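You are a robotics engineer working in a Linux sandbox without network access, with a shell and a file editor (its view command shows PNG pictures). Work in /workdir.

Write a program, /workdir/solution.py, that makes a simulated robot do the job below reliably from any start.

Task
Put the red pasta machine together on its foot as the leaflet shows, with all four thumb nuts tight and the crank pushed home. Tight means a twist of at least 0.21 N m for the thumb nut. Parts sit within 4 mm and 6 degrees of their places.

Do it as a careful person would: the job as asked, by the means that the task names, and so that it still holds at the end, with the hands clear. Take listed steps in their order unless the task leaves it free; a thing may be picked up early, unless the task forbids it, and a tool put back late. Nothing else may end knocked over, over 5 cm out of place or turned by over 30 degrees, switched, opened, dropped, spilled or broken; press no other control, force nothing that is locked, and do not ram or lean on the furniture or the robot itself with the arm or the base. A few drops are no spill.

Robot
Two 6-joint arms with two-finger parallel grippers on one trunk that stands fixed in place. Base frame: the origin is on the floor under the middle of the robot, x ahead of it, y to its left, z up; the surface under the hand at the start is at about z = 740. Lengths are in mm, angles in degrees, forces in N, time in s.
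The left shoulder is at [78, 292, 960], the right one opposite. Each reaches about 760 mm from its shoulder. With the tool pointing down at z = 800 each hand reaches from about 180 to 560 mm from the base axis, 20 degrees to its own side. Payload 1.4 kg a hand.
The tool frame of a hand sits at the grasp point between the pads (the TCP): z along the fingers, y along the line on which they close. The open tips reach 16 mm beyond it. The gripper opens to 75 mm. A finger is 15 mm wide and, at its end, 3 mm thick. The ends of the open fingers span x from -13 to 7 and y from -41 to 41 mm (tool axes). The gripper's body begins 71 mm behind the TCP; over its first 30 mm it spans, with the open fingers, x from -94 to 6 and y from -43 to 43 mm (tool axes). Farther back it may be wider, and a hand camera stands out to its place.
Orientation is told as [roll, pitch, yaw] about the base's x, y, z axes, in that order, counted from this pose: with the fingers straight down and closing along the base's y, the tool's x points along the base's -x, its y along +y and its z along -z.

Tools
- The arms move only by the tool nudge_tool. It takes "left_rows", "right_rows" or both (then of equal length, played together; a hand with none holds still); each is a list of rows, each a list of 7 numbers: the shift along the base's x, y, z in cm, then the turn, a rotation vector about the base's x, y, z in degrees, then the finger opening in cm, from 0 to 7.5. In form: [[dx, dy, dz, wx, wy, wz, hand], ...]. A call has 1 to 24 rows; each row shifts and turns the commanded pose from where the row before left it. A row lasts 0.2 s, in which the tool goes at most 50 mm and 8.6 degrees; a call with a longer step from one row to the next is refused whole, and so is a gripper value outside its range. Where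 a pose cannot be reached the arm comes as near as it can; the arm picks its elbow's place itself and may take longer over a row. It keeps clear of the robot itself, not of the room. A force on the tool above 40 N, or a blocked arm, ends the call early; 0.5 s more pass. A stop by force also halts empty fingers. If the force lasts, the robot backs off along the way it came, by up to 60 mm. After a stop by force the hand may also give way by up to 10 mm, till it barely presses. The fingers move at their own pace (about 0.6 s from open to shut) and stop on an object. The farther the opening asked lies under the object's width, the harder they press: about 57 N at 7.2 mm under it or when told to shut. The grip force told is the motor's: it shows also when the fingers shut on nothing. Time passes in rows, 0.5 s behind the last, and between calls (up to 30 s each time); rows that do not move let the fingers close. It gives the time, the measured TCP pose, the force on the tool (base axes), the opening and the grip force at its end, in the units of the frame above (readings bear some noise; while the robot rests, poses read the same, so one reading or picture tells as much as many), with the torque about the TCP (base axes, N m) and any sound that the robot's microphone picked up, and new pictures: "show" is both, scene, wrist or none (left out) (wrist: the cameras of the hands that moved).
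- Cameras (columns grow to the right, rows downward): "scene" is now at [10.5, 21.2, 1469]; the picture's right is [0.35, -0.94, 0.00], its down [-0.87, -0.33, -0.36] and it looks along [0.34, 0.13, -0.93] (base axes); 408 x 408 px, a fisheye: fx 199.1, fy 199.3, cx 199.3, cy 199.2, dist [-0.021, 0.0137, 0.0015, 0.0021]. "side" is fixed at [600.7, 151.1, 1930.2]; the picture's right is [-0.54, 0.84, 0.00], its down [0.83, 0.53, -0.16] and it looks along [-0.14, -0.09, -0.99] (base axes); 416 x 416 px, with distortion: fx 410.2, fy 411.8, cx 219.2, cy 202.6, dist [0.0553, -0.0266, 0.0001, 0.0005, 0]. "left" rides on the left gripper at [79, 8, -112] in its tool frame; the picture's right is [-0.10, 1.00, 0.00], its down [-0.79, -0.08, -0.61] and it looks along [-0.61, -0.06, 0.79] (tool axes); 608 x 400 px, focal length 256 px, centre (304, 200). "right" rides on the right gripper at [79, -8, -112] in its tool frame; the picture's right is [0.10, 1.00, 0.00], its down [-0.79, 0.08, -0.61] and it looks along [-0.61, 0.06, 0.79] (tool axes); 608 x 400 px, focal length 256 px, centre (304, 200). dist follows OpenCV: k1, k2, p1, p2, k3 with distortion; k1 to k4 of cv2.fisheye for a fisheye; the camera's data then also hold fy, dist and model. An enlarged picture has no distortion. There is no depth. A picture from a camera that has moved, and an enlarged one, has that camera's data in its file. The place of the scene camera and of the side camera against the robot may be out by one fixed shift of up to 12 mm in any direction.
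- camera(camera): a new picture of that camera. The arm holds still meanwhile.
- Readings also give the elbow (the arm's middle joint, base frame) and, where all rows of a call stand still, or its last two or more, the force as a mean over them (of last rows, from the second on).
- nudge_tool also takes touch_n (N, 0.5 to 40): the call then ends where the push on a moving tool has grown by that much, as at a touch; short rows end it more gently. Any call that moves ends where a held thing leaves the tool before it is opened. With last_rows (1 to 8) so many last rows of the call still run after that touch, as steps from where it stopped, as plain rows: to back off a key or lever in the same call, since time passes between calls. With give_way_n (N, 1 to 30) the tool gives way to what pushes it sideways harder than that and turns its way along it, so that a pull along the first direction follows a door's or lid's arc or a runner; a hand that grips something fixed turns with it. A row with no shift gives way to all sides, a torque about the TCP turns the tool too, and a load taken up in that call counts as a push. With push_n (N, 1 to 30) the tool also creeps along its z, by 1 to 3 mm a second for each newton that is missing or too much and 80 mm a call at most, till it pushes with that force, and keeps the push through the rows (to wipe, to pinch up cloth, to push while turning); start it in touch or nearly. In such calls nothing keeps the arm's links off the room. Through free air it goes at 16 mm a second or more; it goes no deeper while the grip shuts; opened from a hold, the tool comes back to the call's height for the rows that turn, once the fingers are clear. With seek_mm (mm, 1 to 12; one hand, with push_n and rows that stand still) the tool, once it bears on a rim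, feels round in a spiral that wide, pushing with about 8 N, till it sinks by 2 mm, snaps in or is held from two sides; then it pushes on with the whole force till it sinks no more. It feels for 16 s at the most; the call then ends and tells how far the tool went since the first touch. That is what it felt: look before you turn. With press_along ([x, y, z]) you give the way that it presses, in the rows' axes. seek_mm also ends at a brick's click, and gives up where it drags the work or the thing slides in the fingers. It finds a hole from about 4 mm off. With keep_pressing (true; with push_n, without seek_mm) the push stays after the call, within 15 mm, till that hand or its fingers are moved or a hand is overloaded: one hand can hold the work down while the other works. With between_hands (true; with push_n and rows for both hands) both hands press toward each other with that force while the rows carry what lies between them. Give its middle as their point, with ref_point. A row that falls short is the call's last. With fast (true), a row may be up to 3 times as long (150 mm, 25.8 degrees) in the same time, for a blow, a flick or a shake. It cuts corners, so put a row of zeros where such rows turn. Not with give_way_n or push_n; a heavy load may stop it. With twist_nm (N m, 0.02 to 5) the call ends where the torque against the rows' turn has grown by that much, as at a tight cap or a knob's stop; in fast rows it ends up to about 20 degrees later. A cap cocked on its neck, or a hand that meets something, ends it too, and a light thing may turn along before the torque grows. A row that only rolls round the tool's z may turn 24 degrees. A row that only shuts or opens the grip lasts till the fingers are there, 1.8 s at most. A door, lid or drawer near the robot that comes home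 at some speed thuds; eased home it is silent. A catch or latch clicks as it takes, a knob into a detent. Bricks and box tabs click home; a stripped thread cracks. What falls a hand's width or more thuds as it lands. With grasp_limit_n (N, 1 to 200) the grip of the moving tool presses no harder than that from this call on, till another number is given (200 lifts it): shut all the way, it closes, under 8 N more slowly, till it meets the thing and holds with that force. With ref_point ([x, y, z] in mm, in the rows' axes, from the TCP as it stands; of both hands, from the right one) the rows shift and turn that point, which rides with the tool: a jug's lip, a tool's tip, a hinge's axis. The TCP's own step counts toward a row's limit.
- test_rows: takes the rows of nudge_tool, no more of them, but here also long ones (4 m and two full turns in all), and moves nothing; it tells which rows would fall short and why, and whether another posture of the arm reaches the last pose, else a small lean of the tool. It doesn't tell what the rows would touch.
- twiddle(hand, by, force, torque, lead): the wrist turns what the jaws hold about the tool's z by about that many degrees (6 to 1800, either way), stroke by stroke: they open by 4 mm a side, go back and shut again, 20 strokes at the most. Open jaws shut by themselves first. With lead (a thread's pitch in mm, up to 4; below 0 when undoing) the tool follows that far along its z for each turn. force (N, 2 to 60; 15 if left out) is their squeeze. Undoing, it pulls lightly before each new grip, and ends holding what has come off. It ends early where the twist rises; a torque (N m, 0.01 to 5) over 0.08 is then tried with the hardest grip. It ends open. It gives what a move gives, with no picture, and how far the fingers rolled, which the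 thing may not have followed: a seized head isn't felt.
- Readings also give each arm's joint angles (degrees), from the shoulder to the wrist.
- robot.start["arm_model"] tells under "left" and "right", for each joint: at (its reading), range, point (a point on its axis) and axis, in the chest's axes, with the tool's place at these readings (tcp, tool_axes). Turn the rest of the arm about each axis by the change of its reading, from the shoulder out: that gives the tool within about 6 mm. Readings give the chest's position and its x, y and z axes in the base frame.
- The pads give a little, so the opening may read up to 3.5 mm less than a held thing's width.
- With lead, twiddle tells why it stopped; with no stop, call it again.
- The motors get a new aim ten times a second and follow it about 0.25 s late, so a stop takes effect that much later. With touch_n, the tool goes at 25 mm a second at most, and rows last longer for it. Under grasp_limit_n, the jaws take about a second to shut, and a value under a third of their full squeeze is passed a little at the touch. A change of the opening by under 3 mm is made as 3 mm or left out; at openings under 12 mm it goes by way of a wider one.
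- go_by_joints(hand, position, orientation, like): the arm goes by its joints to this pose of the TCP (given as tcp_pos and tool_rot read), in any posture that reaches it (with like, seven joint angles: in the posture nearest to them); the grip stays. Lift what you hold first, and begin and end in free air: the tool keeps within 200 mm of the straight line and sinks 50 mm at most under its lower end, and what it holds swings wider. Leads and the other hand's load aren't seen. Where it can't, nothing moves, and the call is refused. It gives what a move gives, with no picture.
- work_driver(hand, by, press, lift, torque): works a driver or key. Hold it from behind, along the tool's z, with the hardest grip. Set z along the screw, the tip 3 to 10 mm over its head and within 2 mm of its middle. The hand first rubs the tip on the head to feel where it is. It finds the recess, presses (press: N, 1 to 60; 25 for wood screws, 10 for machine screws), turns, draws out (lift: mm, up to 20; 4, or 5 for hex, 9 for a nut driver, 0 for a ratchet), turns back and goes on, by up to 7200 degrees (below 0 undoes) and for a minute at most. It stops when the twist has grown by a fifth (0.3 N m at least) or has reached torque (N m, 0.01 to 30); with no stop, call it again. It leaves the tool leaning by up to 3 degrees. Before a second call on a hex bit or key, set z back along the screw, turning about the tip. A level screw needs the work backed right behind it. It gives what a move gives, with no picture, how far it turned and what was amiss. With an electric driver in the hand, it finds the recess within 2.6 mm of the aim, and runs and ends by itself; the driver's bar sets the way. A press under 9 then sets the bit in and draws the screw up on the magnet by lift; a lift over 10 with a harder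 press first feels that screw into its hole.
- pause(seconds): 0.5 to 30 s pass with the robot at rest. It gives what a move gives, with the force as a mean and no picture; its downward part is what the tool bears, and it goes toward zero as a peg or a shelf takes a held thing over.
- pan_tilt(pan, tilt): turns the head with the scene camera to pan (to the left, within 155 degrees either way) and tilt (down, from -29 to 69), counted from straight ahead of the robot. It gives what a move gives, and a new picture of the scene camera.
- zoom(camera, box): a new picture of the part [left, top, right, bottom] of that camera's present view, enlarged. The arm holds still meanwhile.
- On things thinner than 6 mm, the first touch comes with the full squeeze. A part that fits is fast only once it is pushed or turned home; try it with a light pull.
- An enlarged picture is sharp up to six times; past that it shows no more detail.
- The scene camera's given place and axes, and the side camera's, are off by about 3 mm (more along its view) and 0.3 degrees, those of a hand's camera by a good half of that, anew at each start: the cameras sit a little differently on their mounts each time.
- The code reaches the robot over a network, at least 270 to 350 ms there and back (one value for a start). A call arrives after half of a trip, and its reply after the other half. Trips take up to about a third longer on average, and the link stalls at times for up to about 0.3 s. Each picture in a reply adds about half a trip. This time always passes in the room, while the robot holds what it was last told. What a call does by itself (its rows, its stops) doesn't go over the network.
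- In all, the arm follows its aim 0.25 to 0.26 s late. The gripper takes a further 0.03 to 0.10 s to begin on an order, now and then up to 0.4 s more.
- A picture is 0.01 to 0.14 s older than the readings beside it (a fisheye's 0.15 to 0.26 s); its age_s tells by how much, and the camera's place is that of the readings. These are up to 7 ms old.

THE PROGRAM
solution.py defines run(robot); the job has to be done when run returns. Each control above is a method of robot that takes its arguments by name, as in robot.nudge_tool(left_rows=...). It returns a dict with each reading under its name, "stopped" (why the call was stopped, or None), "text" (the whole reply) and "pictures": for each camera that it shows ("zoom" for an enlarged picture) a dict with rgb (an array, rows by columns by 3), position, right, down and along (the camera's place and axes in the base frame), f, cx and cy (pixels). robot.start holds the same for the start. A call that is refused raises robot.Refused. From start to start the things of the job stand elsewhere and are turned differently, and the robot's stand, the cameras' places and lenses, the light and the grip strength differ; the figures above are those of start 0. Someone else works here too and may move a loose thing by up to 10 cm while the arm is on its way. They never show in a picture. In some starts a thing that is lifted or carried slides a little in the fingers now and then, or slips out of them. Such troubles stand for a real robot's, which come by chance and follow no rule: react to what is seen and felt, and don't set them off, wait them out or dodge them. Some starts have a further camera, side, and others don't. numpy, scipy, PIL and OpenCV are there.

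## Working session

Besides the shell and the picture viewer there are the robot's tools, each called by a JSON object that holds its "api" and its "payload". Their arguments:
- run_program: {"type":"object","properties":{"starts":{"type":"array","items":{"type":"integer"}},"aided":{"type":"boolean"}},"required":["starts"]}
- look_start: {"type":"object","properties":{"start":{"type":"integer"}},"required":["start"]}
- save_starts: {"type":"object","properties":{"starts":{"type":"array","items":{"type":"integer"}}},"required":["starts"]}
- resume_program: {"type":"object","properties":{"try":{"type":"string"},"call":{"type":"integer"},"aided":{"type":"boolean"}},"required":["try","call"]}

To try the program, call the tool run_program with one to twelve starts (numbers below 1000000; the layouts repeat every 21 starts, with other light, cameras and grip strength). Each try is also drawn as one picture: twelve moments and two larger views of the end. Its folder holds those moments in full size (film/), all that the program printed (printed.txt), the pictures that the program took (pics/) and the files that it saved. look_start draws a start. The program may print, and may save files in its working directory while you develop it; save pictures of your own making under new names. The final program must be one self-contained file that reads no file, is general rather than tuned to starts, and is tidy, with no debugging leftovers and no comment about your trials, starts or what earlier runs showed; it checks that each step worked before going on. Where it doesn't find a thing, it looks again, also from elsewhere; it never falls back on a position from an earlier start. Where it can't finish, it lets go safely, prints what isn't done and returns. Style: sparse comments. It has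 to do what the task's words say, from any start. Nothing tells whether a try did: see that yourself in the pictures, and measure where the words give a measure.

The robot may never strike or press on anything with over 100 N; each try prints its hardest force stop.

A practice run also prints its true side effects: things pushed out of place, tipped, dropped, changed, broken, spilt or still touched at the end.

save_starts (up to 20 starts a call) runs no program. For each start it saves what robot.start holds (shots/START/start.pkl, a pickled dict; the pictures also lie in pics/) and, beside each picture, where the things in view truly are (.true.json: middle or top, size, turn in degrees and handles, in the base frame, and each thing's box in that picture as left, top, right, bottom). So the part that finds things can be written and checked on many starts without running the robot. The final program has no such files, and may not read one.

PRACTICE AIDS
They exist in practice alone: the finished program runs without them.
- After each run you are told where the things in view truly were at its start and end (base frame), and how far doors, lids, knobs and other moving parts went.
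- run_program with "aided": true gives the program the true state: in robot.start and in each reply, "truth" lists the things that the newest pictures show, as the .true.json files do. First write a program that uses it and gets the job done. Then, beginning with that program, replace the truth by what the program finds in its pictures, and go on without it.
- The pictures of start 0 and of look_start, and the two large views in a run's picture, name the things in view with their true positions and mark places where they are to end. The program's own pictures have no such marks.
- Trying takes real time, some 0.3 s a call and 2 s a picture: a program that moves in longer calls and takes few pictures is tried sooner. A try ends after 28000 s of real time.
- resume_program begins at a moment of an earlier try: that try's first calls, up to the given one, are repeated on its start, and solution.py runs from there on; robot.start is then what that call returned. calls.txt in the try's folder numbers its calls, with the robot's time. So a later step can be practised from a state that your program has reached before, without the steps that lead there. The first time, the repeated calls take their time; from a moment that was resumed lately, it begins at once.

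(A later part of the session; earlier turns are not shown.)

```bash
cd /workdir; ls; wc -l src/*.py; cat src/j_job.py
```

```text
b1.py
base0.py
base1.py
bundle.py
dev.py
dev0.py
e.py
e1.py
e2.py
e3.py
e4.py
e7.py
e9.py
ed.py
err.pkl
err1.py
err2.py
err3.py
err3f.py
err4.py
fit0.py
fit1.py
fit2.py
fit3.py
fit4.py
fm.py
footfit.pkl
footfit2.pkl
fr1.py
fr2.py
fr3.py
full.sh
g1.py
g2.py
kin.py
kin0.py
lg.sh
lib.py
mk.sh
models0.py
mont.py
o1.txt
o2.txt
ov.sh
pics
runs
s1.txt
s2.txt
setup.json
shots
solution.py
src
src_014
src_015
src_017
src_018
src_019
src_020
src_021
src_022
src_023
src_024
src_025
src_026
src_030
src_031
src_old
src_topdrag
st.py
start0
sv
t.py
t_ab.py
t_anchor.py
t_back.py
t_behind.py
t_bias.py
t_body.py
t_cal.py
t_dirs.py
t_drag.py
t_end.py
t_end2.py
t_f18.py
t_far.py
t_fetch.py
t_first.py
t_flat.py
t_fr.py
t_graze.py
t_ho.py
t_l10.py
t_l2.py
t_l3.py
t_l4.py
t_load.py
t_low.py
t_map.py
t_mock.py
t_mv.py
t_nut.py
t_peck.py
t_plan.py
t_reach.py
t_slide.py
t_spot.py
t_survey.py
t_time.py
t_top.py
t_tr.py
t_unp.py
t_x.py
t_yoke.py
truth.py
v
x1.py
x2.py
x3.py
   103 src/a_math.py
    92 src/b_shapes.py
   120 src/c_parts.py
   345 src/d_arm.py
   239 src/e_view.py
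   261 src/f_bench.py
   636 src/g_plan.py
   309 src/h_eyes.py
   521 src/i_hands.py
   198 src/j_job.py
  2824 total


# ---------------------------------------------------------------- the job

# Where a hand looks round from, and how it is turned there.
LOOKOUTS = [((520, 270, 910), -55), ((330, 170, 1010), -45), ((400, 300, 1000), 10)]


class Job:
    def __init__(self, robot):
        self.bench, self.arms = Bench(), [Arm(robot, name) for name in SIDES]
        self.eyes, self.planner = Eyes(robot, self.bench, self.arms), Planner(self.bench, self.arms)
        self.hands = Hands(self.arms, self.bench, self.eyes, self.planner)
        self.to_do, self.placed, self.unfound = [slot for step in STEPS for slot in step], None, []

    def begin(self):
        for arm in self.arms:
            lifted = np.r_[0.7 * arm.q[0], PARK[1:]]
            arm.follow(arm.sweep(arm.q, lifted) + arm.sweep(lifted, ALOFT))
            arm.parked = True
        self.eyes.survey()

    def seat(self, slot):
        return self.bench.foot.place @ pose(rz(slot[2]), slot[1])

    def shift(self, thing, dearest=70):
        """One go at bringing a part to a handier place; tells whether there was a way."""
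        goals = goals_for(thing.kind, self.seat(next(slot for slot in self.to_do if slot[0] == thing.kind)))
        move = self.planner.plan(thing, goals, True)
        if move and move.cost < dearest:
            self.carry(thing, move, goals, True)
            return True
        if thing.kind == 'scraper' and np.isfinite(dearest):
            return False
        cost, push = self.planner.drag(thing)
        if cost < dearest:
            log('== drag', thing.kind, push.arm.name, thing.middle(), push.shift, 'cost %.1f' % cost)  # DEBUG
            thing.moves += 1
            self.hands.drag(thing, push)
        return cost < dearest

    def clear_back(self):
        """Fetches a part that the machine would hide from the hands; tells whether there was one."""
        for thing in self.bench.things:
            x, y, _ = apply(inv(self.bench.foot.place), thing.middle())
            if x > 50 and abs(y) < 170 and thing.kind not in FRAMES and thing.moves < 12:
                if np.isinf(self.planner.hardship(thing, thing.place)) and self.fetch([thing]):
                    return True
        return False

    def fetch(self, things):
        """One go at bringing one of these parts within reach, if need be by moving its neighbours away."""
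        loose = [t for t in self.bench.things if not t.fitted and not self.bench.in_machine(t)]
        things = [t for t in things if t in loose]
        gaps = {other: min(t.shape.distance(apply(inv(t.place) @ other.place, other.shape.at)).min() for t in things)
                for other in loose if things and other not in things and not other.moves}
        neighbours = sorted((other for other in gaps if gaps[other] < 125), key=gaps.get)
        return any(self.shift(t) for t in things + neighbours) or any(self.shift(t, np.inf) for t in things)

    def carry(self, thing, move, goals, aside=False):
        """Picks a part up; gives the goal that it can be taken to, or sets it down."""
        arm = move.arm
        log('== %s %s from' % (thing.kind, arm.name), thing.middle(), 'to', move.target.place[:3, 3], 'cost %.1f final %d rough %d gap %d' % (move.cost, move.target.final, move.rough, move.gap), 'lean', lean(thing.place @ move.tool), lean(move.target.place @ move.grip), 'slant', rotvec(inv(move.grip) @ move.tool).round(), 'pinch', apply(move.grip, PINCH), move.grip[:3, 1])  # DEBUG
        thing.failures.append((arm, move.tool))
        self.hands.pick(thing, move)
        targets = goals if move.target.final else [move.target]
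        if thing.kind == 'scraper' and move.width > 4:
            arm, targets = self.hands.hand_over(arm), [] if aside else goals
        target = self.planner.best_target(arm, targets)
        target = target or self.planner.best_target(arm, self.planner.waystations(thing, goals))
        if not target:
            return self.hands.put_back(arm)
        if target.final:
            return target
        self.hands.set_down(arm, target)
        thing.failures.pop()

    def mount(self, kind, seat):
        """One go at bringing a part of this kind to its seat or nearer to it."""
        goals, things = goals_for(kind, seat), [t for t in self.bench.things if t.kind == kind and not t.fitted]
        for thing, goal in itertools.product(filter(self.bench.in_machine, things), goals):
            if misfit(thing, goal.seat) < 1:
                thing.place, thing.fitted, self.placed = shifted(goal.seat, 6 * UP * (kind == 'nut')), True, thing
                return
        plans = [plan for plan in ((self.planner.plan(t, goals), t) for t in things) if plan[0]]
        if not plans:
            if self.fetch(things):
                return
            raise Trouble(f'no {kind} can be reached')
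        move, thing = min(plans, key=lambda plan: plan[0].cost + 6 * (not plan[0].target.final))
        target = self.carry(thing, move, goals)
        if not target:
            return
        arm = next(arm for arm in self.arms if arm.held)
        log('   goal', offset(target.place, seat), 'lean', lean(target.place @ inv(arm.in_hand)))  # DEBUG
        self.hands.insert(arm, target)
        thing.fitted, self.placed, thing.failures = True, thing, []
        if kind == 'crank':
            self.hands.swing_down(arm, seat)
        self.hands.let_go(arm, self.hands.release_opening(arm))
        if kind not in ('nut', 'crank') and not self.eyes.check_seat(arm, thing, target.seat):
            self.placed = None
            raise Trouble(f'the {kind} does not sit right')

    def step(self, slot):
        """One go at a step of the leaflet; tells whether it is done."""
        kind, seat = slot[0], self.seat(slot)
        if not any(t.fitted for t in self.bench.things) and self.clear_back():
            return False
        if not self.placed:
            self.mount(kind, seat)
            if self.placed and kind in ('nut', 'crank'): self.checkpoint()  # DEBUG
        if not self.placed:
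            return False
        if kind == 'nut':
            self.hands.screw_down(self.placed, seat)
        if kind == 'crank':
            self.hands.push_home(self.placed, seat)
        self.placed = None
        return True

    def search(self):
        """Looks for the missing parts from the head, then through the hands' cameras."""
        for arm in self.arms:
            if np.abs(arm.q - ALOFT).max() > 12:
                self.hands.travel(arm, ALOFT)
        self.eyes.look_over()
        for arm, (at, yaw) in itertools.product(self.arms, LOOKOUTS):
            if self.bench.missing():
                self.hands.gauge(arm)
                self.hands.travel(arm, arm.joints(pose(rz(yaw * arm.side) @ ry(-15) @ DOWN, np.multiply(at, (1, arm.side, 1)))))
                self.eyes.look_round(arm)
        self.unfound = self.bench.missing()
        if self.unfound:
            self.bench.phantoms = []

    def empty_hands(self, trouble=None):
        for arm in self.arms:
            thing = arm.held
            if thing and thing.fitted:
                self.hands.let_go(arm, arm.width + 16)
            elif thing and (isinstance(trouble, Slipped) or arm.width < 1):
                place = thing.place
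                self.hands.let_go(arm, max(arm.opening, 30))
                if not self.eyes.find_fallen(arm, thing, place):
                    self.bench.things.remove(thing)
            elif thing:
                self.hands.put_back(arm)

    def recover(self, trouble):
        if isinstance(trouble, Lost):
            self.bench.things.remove(trouble.thing)
            self.bench.phantoms += [trouble.thing] * trouble.thing.unproven
            self.placed = None
        self.empty_hands(trouble)

    def work(self):
        trouble, setbacks = None, 0
        while self.to_do and setbacks < 30:
            try:
                if trouble:
                    self.recover(trouble)
                trouble, puzzled, kind = None, trouble and setbacks > 3 and not self.placed, self.to_do[0][0]
                self.checkpoint()  # DEBUG
                at_hand = self.placed or any(t.kind == kind and not t.fitted for t in self.bench.things)
                if self.bench.missing() != self.unfound or not at_hand or puzzled:
                    self.search()
                setbacks += 0.5
                if self.step(self.to_do[0]):
                    self.to_do, setbacks = self.to_do[1:], 0
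            except Exception as error:
                if isinstance(error, Done): raise  # DEBUG
                trouble, setbacks = error, setbacks + 1
                log('TROUBLE', error if isinstance(error, Trouble) else traceback.format_exc())  # DEBUG
                self.troubles = getattr(self, 'troubles', 0) + 1  # DEBUG
                if self.troubles > SETUP.get('troubles', 4): raise  # DEBUG
        if self.to_do:
            raise trouble or Trouble(f'no headway with the {self.to_do[0][0]}')

    def finish(self):
        """Leaves the hands empty and clear."""
        for arm in self.arms:
            for action in (self.empty_hands, lambda: self.hands.travel(arm, PARK)):
                try:
                    action()
                except Exception as error:
                    print(f'The {arm.name} hand could not be cleared: {error}')


def run(robot):
    job = Job(robot)
    try:
        job.begin()
        job.work()
    except Exception as error:
        print(f'Stopped: {error}')
    job.finish()
    print('Not done: ' + ', '.join(kind for kind, _, _ in job.to_do) if job.to_do else 'The pasta machine is put together.')
```

```bash
cd /workdir; cat src/i_hands.py
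```

```text
# ---------------------------------------------------------------- handling

WEIGHTS = {'dial frame': 3.0, 'crank frame': 3.0, 'chute': 1.0, 'scraper': 0.1, 'bearing': 0.2, 'roller': 1.2,
           'yoke': 0.5, 'nut': 0.1, 'hopper': 0.5, 'crank': 0.5}
# The hand's camera sees these along their length, so the head's has to help.
END_ON = ('scraper', 'roller')
NUT_OPENING, NUT_ADVANCE, LIGHT_GRIP, TWIST, PUSH = 46.0, 0.85, 12, 0.26, 32.0


class Hands:
    """Fetches parts, carries them and sets them down or in."""

    def __init__(self, arms, bench, eyes, planner):
        self.arms, self.bench, self.eyes, self.planner = arms, bench, eyes, planner
        self.gauged, self.crank_drift = set(), 0.0

    def travel(self, arm, goal, opening=None):
        if slack(goal) < 0:
            raise Trouble('out of reach')
        for other in self.arms:
            if other is not arm and not other.parked and not other.held:
                arm.parked = True
                self.travel(other, PARK)
        if arm.adrift or arm.calls > 12 and not arm.held:
            arm.reset_command()
        opening = arm.opening if opening is None else opening
        path = [arm.q]
        for corner in self.planner.route(arm, goal, opening):
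            path += arm.sweep(path[-1], corner, 30 if arm.held else 42)
            path[-1:] = [(path[-2] + 3 * corner) / 4, corner]
        arm.follow(path[1:], opening)
        arm.parked = goal is PARK or goal is ALOFT
        arm.pulse_leads = {way: lead / 2 for way, lead in arm.pulse_leads.items()}
        log('  travel', arm.name, len(path), 'rows; miss', arm.q - goal, arm.tool()[:3, 3] - arm.tool(goal)[:3, 3], 'bias', arm.bias)  # DEBUG

    def gauge(self, arm):
        """Learns an arm's errors from pictures of its fingers and of the foot."""
        if arm in self.gauged:
            return
        s, middle, good = arm.side, self.bench.foot.place[:3, 3], 0
        for k, (at, lean, yaw) in enumerate((((-115, 120, 192), 10, 10), ((-85, 90, 182), 25, -70), ((-65, 60, 192), 30, 60))):
            tool = pose(rz(-35 * s) @ ry(-lean) @ rz(yaw * s) @ DOWN, middle + np.array(at) * (1, s, 1))
            self.travel(arm, arm.joints(tool), 75)
            if k == 0:
                self.eyes.gauge_fingers(arm, self.eyes.look(arm, apply(arm.tool(), [(0, -42, 16), (0, 42, 16), (0, 0, -30)]), 8))
            good += self.eyes.anchor(arm, self.eyes.look(arm))
        if good < 2:
            raise Trouble(f'the {arm.name} hand does not see the foot')
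        self.gauged.add(arm)

    def pick(self, thing, move):
        """Pinches a part as planned and lifts it."""
        arm, opening = move.arm, np.clip(move.span + 2 * move.gap, 12, 75)
        self.gauge(arm)
        tool = thing.place @ move.tool
        self.travel(arm, arm.joints(shifted(tool, HOVER * way_out(tool))), opening)
        kind, was = thing.kind, thing.place
        if not self.eyes.spot(arm, thing, 5):
            raise Lost(thing)
        if thing.kind != kind or norm(offset(thing.place, was)[3:]) > 25:
            raise Trouble(f'the {kind} is not as it seemed')
        tool = thing.place @ move.tool
        arm.follow(arm.line(shifted(tool, 14 * way_out(tool)), 10))
        self.eyes.spot(arm, thing, 2)
        thing.upset = True
        if move.scooping:
            self.scoop(arm, thing.place @ move.tool)
        else:
            self.pinch(arm, thing, move, opening)
        log('   width', arm.width, 'of', move.width)  # DEBUG
        if not max(move.width - 5, 1) < arm.width < move.span + 3:
            self.let_go(arm, opening)
            raise Lost(thing) if len(thing.failures) > 3 - 2 * thing.unproven else Trouble(f'missed the {thing.kind}')
        grip = inv(thing.place) @ arm.tool()
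        slid = move.tool[:3, 1] @ (apply(move.tool, PINCH) - apply(grip, PINCH)) * move.tool[:3, 1]
        share = np.clip((arm.width - move.width) / (move.span - move.width + 1e-6), 0, 1)
        across = unit(share * move.tool[:3, 1] + (1 - share) * move.grip[:3, 1])
        slid += across @ (apply(move.grip, PINCH) - apply(move.tool, PINCH)) * across
        squared = angle(grip[:3, 1], across) * unit(np.cross(grip[:3, 1], across))
        arm.in_hand = arm.last_seen = arm.as_taken = inv(nudged(grip, np.r_[slid, squared], apply(grip, PINCH)))
        for giver in self.arms:
            if giver.held:
                self.let_go(giver, giver.width + 18)
        arm.held, arm.weight, thing.unproven, thing.upset = thing, WEIGHTS[thing.kind], False, False
        arm.follow(arm.line(shifted(arm.tool(), HOVER * way_out(arm.tool())), 12))
        view = self.eyes.look(arm, apply(thing.place, thing.shape.corners), 12 + norm(squared) / 2)
        if not self.eyes.gauge_load(arm, view, 1.5 + norm(squared) / 25):
            raise Trouble(f'the {thing.kind} is not seen in the hand')

    def pinch(self, arm, thing, move, opening):
        """Lowers the open fingers round a part and shuts them, unless they have come to rest on top of it."""
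        tool = thing.place @ move.tool
        lowest = np.vstack([apply(tool, LOWEST), finger_centres(tool[None], np.array([opening]))[0]])
        grazing = (lowest[:, 2] - self.bench.floor(lowest)).min() < 3
        for height, tolerance in ((14, (4, 0.4 * move.gap, 5, 3, 4, 3)), (2 * grazing, (1.8, 0.4 * move.gap, 1.5, 3, 4, 3))):
            goal = shifted(tool, height * way_out(tool))
            if height < 14:
                arm.follow(arm.line(goal, 8), free=not grazing)
            arm.trim(goal, apply(goal, PINCH), np.kron(np.eye(2), goal[:3, :3].T) / np.c_[list(tolerance)], 2)
            log('   at', height, 'miss in tool', np.kron(np.eye(2), goal[:3, :3].T) @ offset(arm.tool(), goal))  # DEBUG
        if grazing:
            arm.press(arm.line(shifted(tool, -1.5 * UP))[-1:] * 2, [np.zeros(6)] * 2, PINCH)
            log('   grazed at', offset(arm.tool(), tool))  # DEBUG
        thin = np.ptp(apply(thing.place, thing.shape.corners)[:, 2]) < 7
        for dips in range(3):
            above = (apply(arm.tool(), PINCH) - apply(tool, PINCH))[2]
            if above > (-1 if thin else 3) and dips < 2:
                arm.dip(above + 2 * thin, PINCH, 0.5)
                log('   dipped from', above, 'to', offset(arm.tool(), tool))  # DEBUG
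        if above < (4.5 if thing.kind == 'scraper' and not grazing else 7.5):
            arm.grip(0)

    def scoop(self, arm, tool):
        """Slides the lower finger over the table up to a standing scraper, and keeps it down while the jaws shut."""
        up, ahead = tool[:3, 1] * np.sign(tool[2, 1]), unit(tool[:3, 2] * (1, 1, 0))
        goal = shifted(tool, 8 * up + 2.5 * ahead)
        start = shifted(goal, 7 * UP - 9 * ahead)
        arm.follow(arm.line(start, 8), 26, free=False)
        arm.trim(start, apply(start, TIPS), np.diag([0.5, 0.5, 0.2, 0.2, 0.2, 0.2]), 2)
        for _ in range(2):
            arm.dip(max((arm.tool() - goal)[2, 3], 0) + 3, TIPS, 0.5)
            log('   landed at', offset(arm.tool(), goal))  # DEBUG
        for most in (6, 7, 7, 7):
            left = (goal - arm.tool())[:3, 3] @ ahead
            if left > 1.8:
                path = arm.line(shifted(arm.tool(), min(left, most) * ahead - min((arm.tool() - goal)[2, 3], 6) * UP), 2)
                arm.press(path[:1] + path, [np.r_[ahead - 3 * UP, 0, 0, 0]] * (len(path) + 1), TIPS)
                log('   slid to', offset(arm.tool(), goal), arm.force)  # DEBUG
        self.eyes.note_look(arm)  # DEBUG
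        if (arm.tool() - goal)[2, 3] < 10:
            openings = np.array([26, 26, 22, 22, 18, 18, 14, 14, 0, 0, 0])
            path = [arm.q + arm.sinking((30 - max(width, 10)) / 2 * up[2], TIPS) for width in openings]
            arm.send(arm.pressing(path, [np.r_[-2.5 * UP, 0, 0, 0]] * len(path), TIPS), openings, grasp_limit_n=200)
            arm.grip(0)
        log('   shut at', offset(arm.tool(), tool), arm.force)  # DEBUG

    def hand_over(self, giver):
        """A scraper that lay flat is held by its edges, so the other hand takes it by its faces."""
        thing, taker = giver.held, next(arm for arm in self.arms if arm is not giver)
        self.travel(giver, PARK)
        self.gauge(taker)
        posture, move = self.planner.handover(giver, taker)
        log('== hand over', giver.name, posture, 'cost %.1f' % move.cost, apply(move.tool, PINCH), move.tool[:3, 2])  # DEBUG
        self.travel(giver, posture)
        thing.failures.append((taker, move.tool))
        self.pick(thing, move)
        return taker

    def drag(self, thing, push):
        """Pushes a part over the table."""
        arm, way, was = push.arm, unit(push.shift), thing.middle()
        self.gauge(arm)
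        self.travel(arm, arm.joints(shifted(push.tool, 40 * UP)), push.width)
        for doubt, height in ((5, 20), (2, 0)):
            if not self.eyes.spot(arm, thing, doubt) and doubt == 5:
                raise Lost(thing)
            options = self.planner.pushes(thing, way, push.at, [arm], push.tool)
            if not options or norm(thing.middle() - was) > 25:
                raise Trouble(f'the {thing.kind} is not as it seemed')
            push = min(options, key=lambda other: other.cost + norm(other.shift - push.shift) / 3)
            log('   touch %.1f' % push.cost, thing.middle(), push.normal, push.width, push.shift)  # DEBUG
            start = shifted(push.tool, height * UP - 4 * push.normal)
            if norm(offset(start, arm.tool())[3:]) > 6:
                self.travel(arm, arm.joints(shifted(start, 20 * UP)), push.width)
            arm.follow(arm.line(start, 8), push.width)
        tool, normal, shift = push.tool, push.normal, push.shift
        arm.trim(start, apply(start, PINCH), np.diag([0.5, 0.5, 0.5, 0.1, 0.1, 0.1]), 2)
        log('   above', offset(arm.tool(), start), 'lean', lean(tool), arm.q)  # DEBUG
        gone = np.r_[0, 1, 2.5, np.arange(5, norm(shift) + 4, 5.0)]
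        path = arm.joints(np.array([shifted(tool, far * way - min(far / 2, 3) * UP - max(3 - far, 0) * normal) for far in gone]))
        if slack(path).min() < -1:
            raise Trouble('out of reach')
        arm.press(path, np.outer(np.minimum(gone / 10, 1), np.r_[0.4 * (way - UP), 0, 0, 0]), (0, 0, 10))
        log('   dragged', offset(arm.tool(), tool), 'of', shift, arm.force)  # DEBUG
        thing.place, thing.upset = pushed(thing, push.at, (arm.tool()[:3, 3] - tool[:3, 3]) * (1, 1, 0)), True
        arm.follow(arm.line(shifted(arm.tool(), 36 * UP), 8), free=False)
        if not self.eyes.spot(arm, thing, 8, False):
            self.bench.things.remove(thing)

    def let_go(self, arm, opening, height=HOVER):
        """Opens the hand and draws it back."""
        arm.held, arm.weight = None, 0.0
        arm.grip(opening)
        tool = arm.tool()
        paths = [arm.joints(np.array([shifted(tool, far * way) for far in np.linspace(0, height, 6)[1:]]))
                 for way in (way_out(tool), unit(way_out(tool) - tool[:3, 2]), -tool[:3, 2])]
        paths = [path for path in paths if slack(path).min() > min(2, slack(arm.q) - 0.5)]
        arm.follow(paths[0] if paths else arm.sweep(arm.q, arm.q - (0, height / 8, 0, 0, 0, 0), 10))

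    def release_opening(self, arm):
        """How wide the fingers have room to open."""
        for gap in (9, 6, 4):
            width = np.clip(arm.width + 2 * gap + 2, 12, 75)
            tips = finger_centres(arm.tool()[None], np.array([width]))
            if self.planner.clearance(tips, np.tile(FINGER_BALLS[:, 3], 2), [arm.held], 3, False)[0] > 1:
                break
        return width

    def holding(self, arm, place):
        return place @ inv(arm.in_hand)

    def set_down(self, arm, target):
        thing = arm.held
        self.travel(arm, arm.joints(self.holding(arm, shifted(target.place, target.entry * UP))))
        self.eyes.gauge_load(arm, self.eyes.look(arm, apply(thing.place, thing.shape.corners), 12))
        self.stir(arm, target, -5, 0.5, np.zeros(7))
        for _ in range(3):
            depth = self.depth(arm, target)
            if depth > -2.5:
                break
            self.stir(arm, target, depth - 7, 0.5, np.zeros(3))
        log('   set down at', offset(thing.place, target.place))  # DEBUG
        if self.depth(arm, target) > 15:
            raise Trouble(f'the {thing.kind} does not reach the table')
        self.let_go(arm, self.release_opening(arm))
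        thing.place = self.bench.rested(thing.shape, levelled(thing), thing.middle())
        thing.moves += 1
        if not self.eyes.spot(arm, thing, 5):
            raise Lost(thing)

    def put_back(self, arm):
        """Draws the part in the hand out of wherever it is, and sets it down on a free spot."""
        thing = arm.held
        if self.planner.clearance(apply(thing.place, thing.shape.at)[None], 0, [thing], table=False)[0] < 4:
            top = self.bench.foot.place[2, 3] + STUD_TOP + 15 - apply(thing.place, thing.shape.corners)[:, 2].min()
            arm.follow(arm.line(shifted(arm.tool(), np.clip(top, 10, 125) * UP), 8), free=False)
        usual = [nearest_rest(thing), RESTS[thing.kind][0]]
        hanging = [ry(-lean) @ DOWN @ arm.in_hand[:3, :3] for lean in (0, 25)]
        for rests, count, leeway in ((usual, 140, 1), (usual, 2000, 3), (hanging, 2000, 3), (hanging, 2000, 12)):
            spot = self.planner.best_target(arm, self.planner.spots(thing, rests, count), leeway)
            if spot:
                thing.upset = rests is hanging
                return self.set_down(arm, spot)
        raise Trouble(f'there is no place to set the {thing.kind} down')

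    def watch(self, arm, target, margin):
        """Sets the arm's error and the part's place in the hand right, by a picture of the part and its seat."""
        thing = arm.held
        gate = shifted(target.gate(), -4 * target.way)
        view = self.eyes.look(arm, np.vstack([apply(p, thing.shape.corners) for p in (thing.place, gate)]), margin)
        head = self.eyes.anchor(arm, view) and thing.kind in END_ON and self.eyes.glance(thing.middle())
        if not self.eyes.gauge_load(arm, view, 1.0, head):
            raise Trouble(f'the {thing.kind} is not seen in the hand')

    def aim(self, arm, target, gate):
        """Lines the part up so that the shoulder alone can take it to the gate."""
        weights = np.diag(1 / np.array(GATES[arm.held.kind][1]))
        for look in range(3):
            self.watch(arm, target, 22)
            for pulses in range(3):
                step, miss = arm.correction(self.holding(arm, gate), gate[:3, 3], weights, later=[1])
                step[1] = 0 if 0.2 < step[1] < 1.3 else step[1] - 0.6
                log('    aim', offset(arm.held.place, gate), 'miss %.1f' % miss)  # DEBUG
                if miss < 1 + 0.2 * look and not step[1] or not step.any():
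                    break
                arm.pulse(step)
            if pulses < 2:
                break
        if arm.held.kind in ROUND:
            target.adopt(arm.held.place, ROUND[arm.held.kind])
< truncated lines 263-266 >
...[:3, 3] - target.place[:3, 3]) @ target.way

    def stir(self, arm, target, depth, push, sways, oval=(1, 1), plumb=False):
        """Presses the part toward a depth, while a sideways force of the given sizes goes round an oval."""
        now = self.depth(arm, target)
        line = shifted(arm.held.place, -now * target.way) if plumb else target.place
        places = [shifted(line, d * target.way) for d in np.linspace(now, depth, len(sways) + 1)[1:]]
        if sways[-1] > 1.5:
            places = places[-1:] * len(places)
        first = self.bench.foot.place[:3, 0]
        axes, phases = np.array([first, np.cross(target.way, first)]), np.arange(len(sways)) * np.pi / 4
        forces = np.c_[np.cos(phases), np.sin(phases)] * oval * np.c_[sways] @ axes - push * target.way
        twists = 0.11 * sways * np.sin(phases / 2) * (arm.held.kind == 'scraper' and sways[-1] > 1.5 and oval[0] == 1)
        self.force_through(arm, places, np.c_[forces, np.outer(twists, UP)])

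    def force_through(self, arm, places, wrenches):
        path = arm.joints(self.holding(arm, np.array(places)))
        if slack(path).min() < -1:
            raise Trouble('out of reach')
        arm.press(path, wrenches, arm.in_hand[:3, 3])

    def sink(self, arm, target):
        """Lowers the part to its target, feeling round wherever it sticks; tells whether it has got there."""
        narrows, ovals = map(np.array, zip(*GATES[arm.held.kind][0].items()))
        narrows = narrows - norm(target.place[:3, 3] - target.seat[:3, 3])
        stuck = 0
        while stuck < 3:
            depth = self.depth(arm, target)
            if depth < 1.2 or stuck and depth < min(4, narrows[narrows > 0].min() - 2):
                return True
            if stuck:
                stop, oval = depth - 3.5, ovals[np.argmin(np.abs(narrows - depth))]
                self.stir(arm, target, stop, 1.8, np.linspace(0.4, 1.6, 22) + 0.8 * stuck, oval)
            else:
                stop = max(*(narrows[narrows < depth + 2] - 4), depth - 28, -2.5)
                plumb = depth > narrows.max() and target.way[2] > 0.9
                self.stir(arm, target, stop, 2.2, np.full(int((depth - stop) / 5) + 7, 1 - 0.5 * plumb), plumb=plumb)
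            log('   sink', stuck, 'at', offset(arm.held.place, target.place), 'stop %.1f' % stop, arm.force)  # DEBUG
            stuck = 0 if self.depth(arm, target) < stop + 1.8 else stuck + 1
        return False

    def approaches(self, arm, target):
        """The lead-ins that the arm has reach and room for, best first."""
        gate, rated = target.gate(), []
        for first, stages in lead_ins(arm.held.kind):
            tools = self.holding(arm, gate @ np.array([first] + [stage[0] for stage in stages]))
            q, cost = self.planner.strain(arm, tools, 10 * UP, 25, 1)
            if np.isfinite(cost).all():
                room = self.planner.arm_clearance(arm, q, [arm.width], [arm.held], 4).min()
                outward = gate[:3, :3] @ stages[0][1][:3] @ unit((gate[:3, 3] - self.bench.foot.place[:3, 3]) * X)
                rated.append((cost.max() - 2 * room - 3 * outward * (arm.held.kind == 'bearing'), first, stages))
        return [(first, stages) for _, first, stages in sorted(rated, key=lambda r: r[0])[:2]] or [(np.eye(4), [])]

    def lead_in(self, arm, gate, first, stages):
        down = np.r_[-1.5 * UP, 0, 0, 0]
        places, wrenches = [gate @ shifted(first, -z * UP) for z in (-1, 1, 2.5, 2.5)], [down] * 4
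        for place, wrench, rows in stages:
            start, before, step = places[-1], wrenches[-1], offset(gate @ place, places[-1])
            wrench = down + np.kron(np.eye(2), gate[:3, :3]) @ wrench
            for share in np.linspace(0, 1, rows + 1)[1:]:
                places.append(nudged(start, share * step))
                wrenches.append(before + share * (wrench - before))
        self.force_through(arm, places, wrenches)
        log('   led in to', offset(arm.held.place, gate))  # DEBUG

    def insert(self, arm, target):
        """Takes the part in the hand through its gate and down to its seat."""
        kind, ways = arm.held.kind, self.approaches(arm, target)
        self.travel(arm, arm.joints(self.holding(arm, shifted(target.gate() @ ways[0][0], 14 * target.way))))
        self.watch(arm, target, 200)
        if kind == 'nut':
            return self.start_nut(arm, target)
        along, swing = target.place[:3, 1], arm.jacobian(target.place[:3, 3])[:3, 1]
        aside = np.clip(12 * (swing @ along) / swing[2], -2, 2) * (kind == 'roller')
        sight = (target.gate() - arm.camera())[:3, 3]
        doubtful = np.r_[0, 0, 0, 0.3 * UP] if kind in END_ON else np.r_[unit(sight - sight @ target.way * target.way), 0, 0, 0]
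        for attempt, farther in enumerate((0, 1.5, 0, -1.5, 3, -3)):
            first, stages = ways[attempt // 2 % len(ways)]
            gate = nudged(target.gate(), farther * doubtful)
            arm.follow(arm.line(self.holding(arm, shifted(gate @ first, aside * along + 5 * target.way)), 6), free=not attempt)
            self.aim(arm, target, shifted(gate @ first, aside * along))
            if stages:
                self.lead_in(arm, gate, first, stages)
            if self.sink(arm, target) and kind == 'chute':
                self.stir(arm, target, target.seat[2, 3] - target.place[2, 3] - 2, 1.8, np.linspace(0.8, 3, 20), (1, 0.3))
            self.watch(arm, target, 22)
            off = offset(arm.held.place, target.place)[:3]
            log('   ended at', offset(arm.held.place, target.place), 'aside', aside)  # DEBUG
            deep, sideways = self.depth(arm, target) < (8 if kind == 'crank' else 4.3), np.cross(off, target.way)
            if deep and norm(sideways @ along if kind in END_ON else sideways) < 4 and angle(arm.held.place[:3, 1], along) < 4:
                return
            aside = np.clip(aside - 0.6 * off @ along, -3, 3) * (kind in END_ON)
        raise Trouble(f'the {kind} does not go in')

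    def peck(self, arm, target):
        """Lowers the nut onto its stud; tells whether the tip has entered."""
        goal, touches = 4.5, 0
        while touches < 2 and goal > -8 and self.depth(arm, target) > 8:
            arm.dip(self.depth(arm, target) - goal, arm.in_hand[:3, 3], 0.6)
            log('   dipped to', offset(arm.held.place, target.place), arm.force)  # DEBUG
            touching = self.depth(arm, target) < 11 or norm(arm.force) > 10
            goal, touches = goal - (2.5 if touching else 5), touches + touching
        self.watch(arm, target, 22)
        log('   nut at', offset(arm.held.place, target.place))  # DEBUG
        return self.depth(arm, target) < 8.5 and norm(offset(arm.held.place, target.place)[:2]) < 4.5

    def start_nut(self, arm, target):
        """Sets the nut on its stud and gives it a first turn.

        The camera tells distance poorly, so each try goes to where the stud is likeliest to be after the misses."""
        arm.follow(arm.line(self.holding(arm, shifted(target.gate(), 10 * UP)), 6))
        target.place = self.eyes.gauge_stud(arm, target.place)
        sight = unit((target.place - arm.camera())[:3, 3] * (1, 1, 0))
        grid = np.mgrid[-4:3:0.25, -2:2:0.25].reshape(2, -1).T
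        spots, odds = grid @ [sight, np.cross(UP, sight)], np.exp(-norm((grid + (0.6, 0.1)) / (1.5, 0.6), axis=1) ** 2 / 2)
        for _ in range(16):
            likeliest = max(spots, key=lambda spot: odds @ np.exp(-norm(spots - spot, axis=1) ** 2))
            self.aim(arm, target, shifted(target.gate(), likeliest))
            if self.peck(arm, target):
                break
            odds *= 1 - 0.8 * np.exp(-norm((spots - (arm.held.place - target.place)[:3, 3])[:, :2], axis=1) ** 2)
            for _ in range(4):
                if self.depth(arm, target) < 12:
                    arm.pulse(arm.sinking(self.depth(arm, target) - 15, arm.in_hand[:3, 3]))
        else:
            raise Trouble('the nut does not go on')
        start = shifted(target.place, (self.depth(arm, target) - 2) * UP)
        places = np.array([start @ pose(rz(-a)) for a in range(8, 180, 8)])
        q, cost = self.planner.strain(arm, self.holding(arm, places), 20 * UP, 36, 6)
        free = np.isfinite(cost)
        free[free] = self.planner.arm_clearance(arm, q[free], [arm.width + 14], [arm.held], 6) > -1
        count = int(np.cumprod(free).sum())
        log('   first stroke', count * 8)  # DEBUG
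        if count:
            self.force_through(arm, places[:count], [np.r_[-1.8 * UP, 0, 0, 0]] * count)

    def twists(self, arm, nut, path):
        """Makes a stroke in short steps, and yields the twist about the nut's axis after each."""
        aims = [arm.rest_aim(q) + way * arm.band(q) for q, way in zip(path, arm.leads(path, arm.LEAST_STEP))]
        for i in range(2, min(len(path), 23), 2):
            arm.send([aims[i - 1], aims[i], aims[i]])
            yield arm.torque[2] + np.cross((arm.tool() - nut.place)[:3, 3], arm.force)[2] / 1000

    def tighten(self, arm, nut, path, idle, firm):
        """A stroke with the hardest grip; counts on the steps in a row in which the nut withstands the twist."""
        try:
            for twist, friction in zip(self.twists(arm, nut, path), idle):
                firm = (firm + 1) * (twist - friction > TWIST)
                log('    twist %.2f idle %.2f' % (twist, friction))  # DEBUG
                if firm > 1:
                    break
        except Slipped:
            firm += 1
        arm.grip(NUT_OPENING, LIGHT_GRIP)
        if arm.adrift:
            arm.reset_command()
        return firm

    def screw_down(self, nut, seat):
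        """Runs a nut down its stud with a light grip, then with the hardest till it is tight.

        The joints' friction shows in the twist, so a stroke with open fingers is made first to tell it."""
        nut.place = shifted(seat, (nut.place - seat)[2, 3] * UP)
        arm, tools = self.planner.stroke(nut)
        log('== screw', arm.name, 'lean', lean(tools[0]), 'range', 6 * (len(tools) - 1))  # DEBUG
        self.gauge(arm)
        self.travel(arm, arm.joints(shifted(tools[0], 24 * way_out(tools[0]))), NUT_OPENING)
        self.eyes.anchor(arm, self.eyes.look(arm), nut)
        arm.follow(arm.line(tools[0], 8))
        tools, turns = inv(nut.place) @ tools, (len(tools) - 1) / 60
        lead, idle, firm, seen = np.zeros(6), [], 0, True
        try:
            for count in range(int(18 / turns)):
                if count % 3 == 0 or idle or not seen:
                    seen = self.eyes.gauge_nut(arm, nut, seat)
                    goal = nut.place @ tools[0]
                    arm.trim(goal, apply(goal, PINCH), np.kron(np.eye(2), goal[:3, :3].T) / np.c_[[2, 3, 2, 4, 5, 20]], 2)
                height, path = (nut.place - seat)[2, 3], arm.joints(nut.place @ tools)
                log('   height %.2f' % height)  # DEBUG
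                legs = []
                if idle or not seen:
                    arm.grip(0)
                    if abs(arm.width - 26) > 4:
                        nut.failures.append((arm, tools[0]))
                        raise Trouble('missed the nut') if seen or len(nut.failures) < 3 else Lost(nut)
                if idle:
                    firm = self.tighten(arm, nut, path, idle, firm)
                    if firm > 1 and height < 2:
                        return
                elif height < 0.4 or count * turns > 12:
                    arm.grip(NUT_OPENING)
                    idle = list(self.twists(arm, nut, path))
                else:
                    legs = [(paced(path), 0)]
                last = len(path) - 1 if legs else np.argmin(norm(path - arm.q, axis=1))
                arm.stride(legs + [(paced(path[last::-1]), NUT_OPENING)], lead, grasp_limit_n=LIGHT_GRIP)
                lead = np.clip(lead + 0.6 * (path[0] - arm.q), -2, 2)
                nut.place = shifted(nut.place, -min(NUT_ADVANCE * turns, height) * UP)
            raise Trouble('the nut does not get tight')
        finally:
            self.let_go(arm, NUT_OPENING, 30)

    def swing_down(self, arm, seat):
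        """Lets the crank down along its arc, the handle turning in a light grip."""
        start, tool = offset(inv(seat) @ arm.held.place, np.eye(4))[4], arm.tool()
        handles = np.array([apply(seat @ pose(ry(a)), HANDLE) for a in np.linspace(start, 0, 19)])
        q, cost = self.planner.strain(arm, raised(np.array([tool] * 19), handles - handles[0] + 1.5 * seat[:3, 1]), 20 * UP, 30, 2)
        free = np.isfinite(cost)
        free[free] = self.planner.arm_clearance(arm, q[free], [arm.width + 10], [arm.held], 6) > -1
        count = int(np.cumprod(free).sum())
        log('   swing down from', start, 'steps', count)  # DEBUG
        if count > 1:
            arm.grip(0, 3)
            arm.follow(q[1:count], free=False)

    def push_home(self, crank, seat):
        """Takes the crank by its hub, turns it to hang straight down and presses it in."""
        way, crank.place = seat[:3, 1], seat
        arm, grip = self.planner.pushing_grip(crank, seat)
        log('== push', arm.name, (seat @ grip)[:3, 2], arm.joints(seat @ grip))  # DEBUG
        self.gauge(arm)
        tool = shifted(seat @ grip, -8 * way)
        self.travel(arm, arm.joints(shifted(tool, 35 * way_out(tool))), 42)
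        try:
            off = self.eyes.gauge_crank(arm, crank, seat)
            tool = seat @ pose(ry(off[4]), (0, min(off[1], 0), 0)) @ grip
            for height in (14, 0):
                goal = shifted(tool, height * way_out(tool))
                arm.follow(arm.line(goal, 8))
                self.eyes.anchor(arm, self.eyes.look(arm, apply(seat, crank.shape.corners), 40))
                arm.trim(goal, apply(goal, PINCH), np.kron(np.eye(2), goal[:3, :3].T) / np.c_[[1.5, 3, 1.5, 3, 4, 3]], 2)
            arm.grip(0)
            log('   width', arm.width)  # DEBUG
            if abs(arm.width - 19) > 3:
                crank.failures.append((arm, grip))
                raise Trouble('missed the crank')
            goal = nudged(arm.tool(), np.r_[(0.5 - off[1]) * way, -(off[4] + self.crank_drift) * way], seat[:3, 3])
            for _ in range(2):
                arm.follow(arm.line(goal, 3), free=False)
            ramp = PUSH * np.r_[np.linspace(0, 1, 11), np.ones(5), np.linspace(1, 0, 8)]
            arm.press([arm.joints(goal)] * len(ramp), np.outer(ramp, np.r_[way, 0, 0, 0]), apply(inv(goal), seat[:3, 3]))
            log('   pushed', offset(arm.tool(), goal), arm.force)  # DEBUG
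        finally:
            self.let_go(arm, 42, 35)
        off = self.eyes.gauge_crank(arm, crank, seat)
        self.crank_drift = np.clip(self.crank_drift + 0.4 * off[4], -6, 6)
        if off[1] < -3.8 or abs(off[4]) > 3.5:
            raise Trouble('the crank is not home')


class Lost(Trouble):
    """A part is not where it was."""

    def __init__(self, thing):
        super().__init__(f'the {thing.kind} is gone')
        self.thing = thing
```

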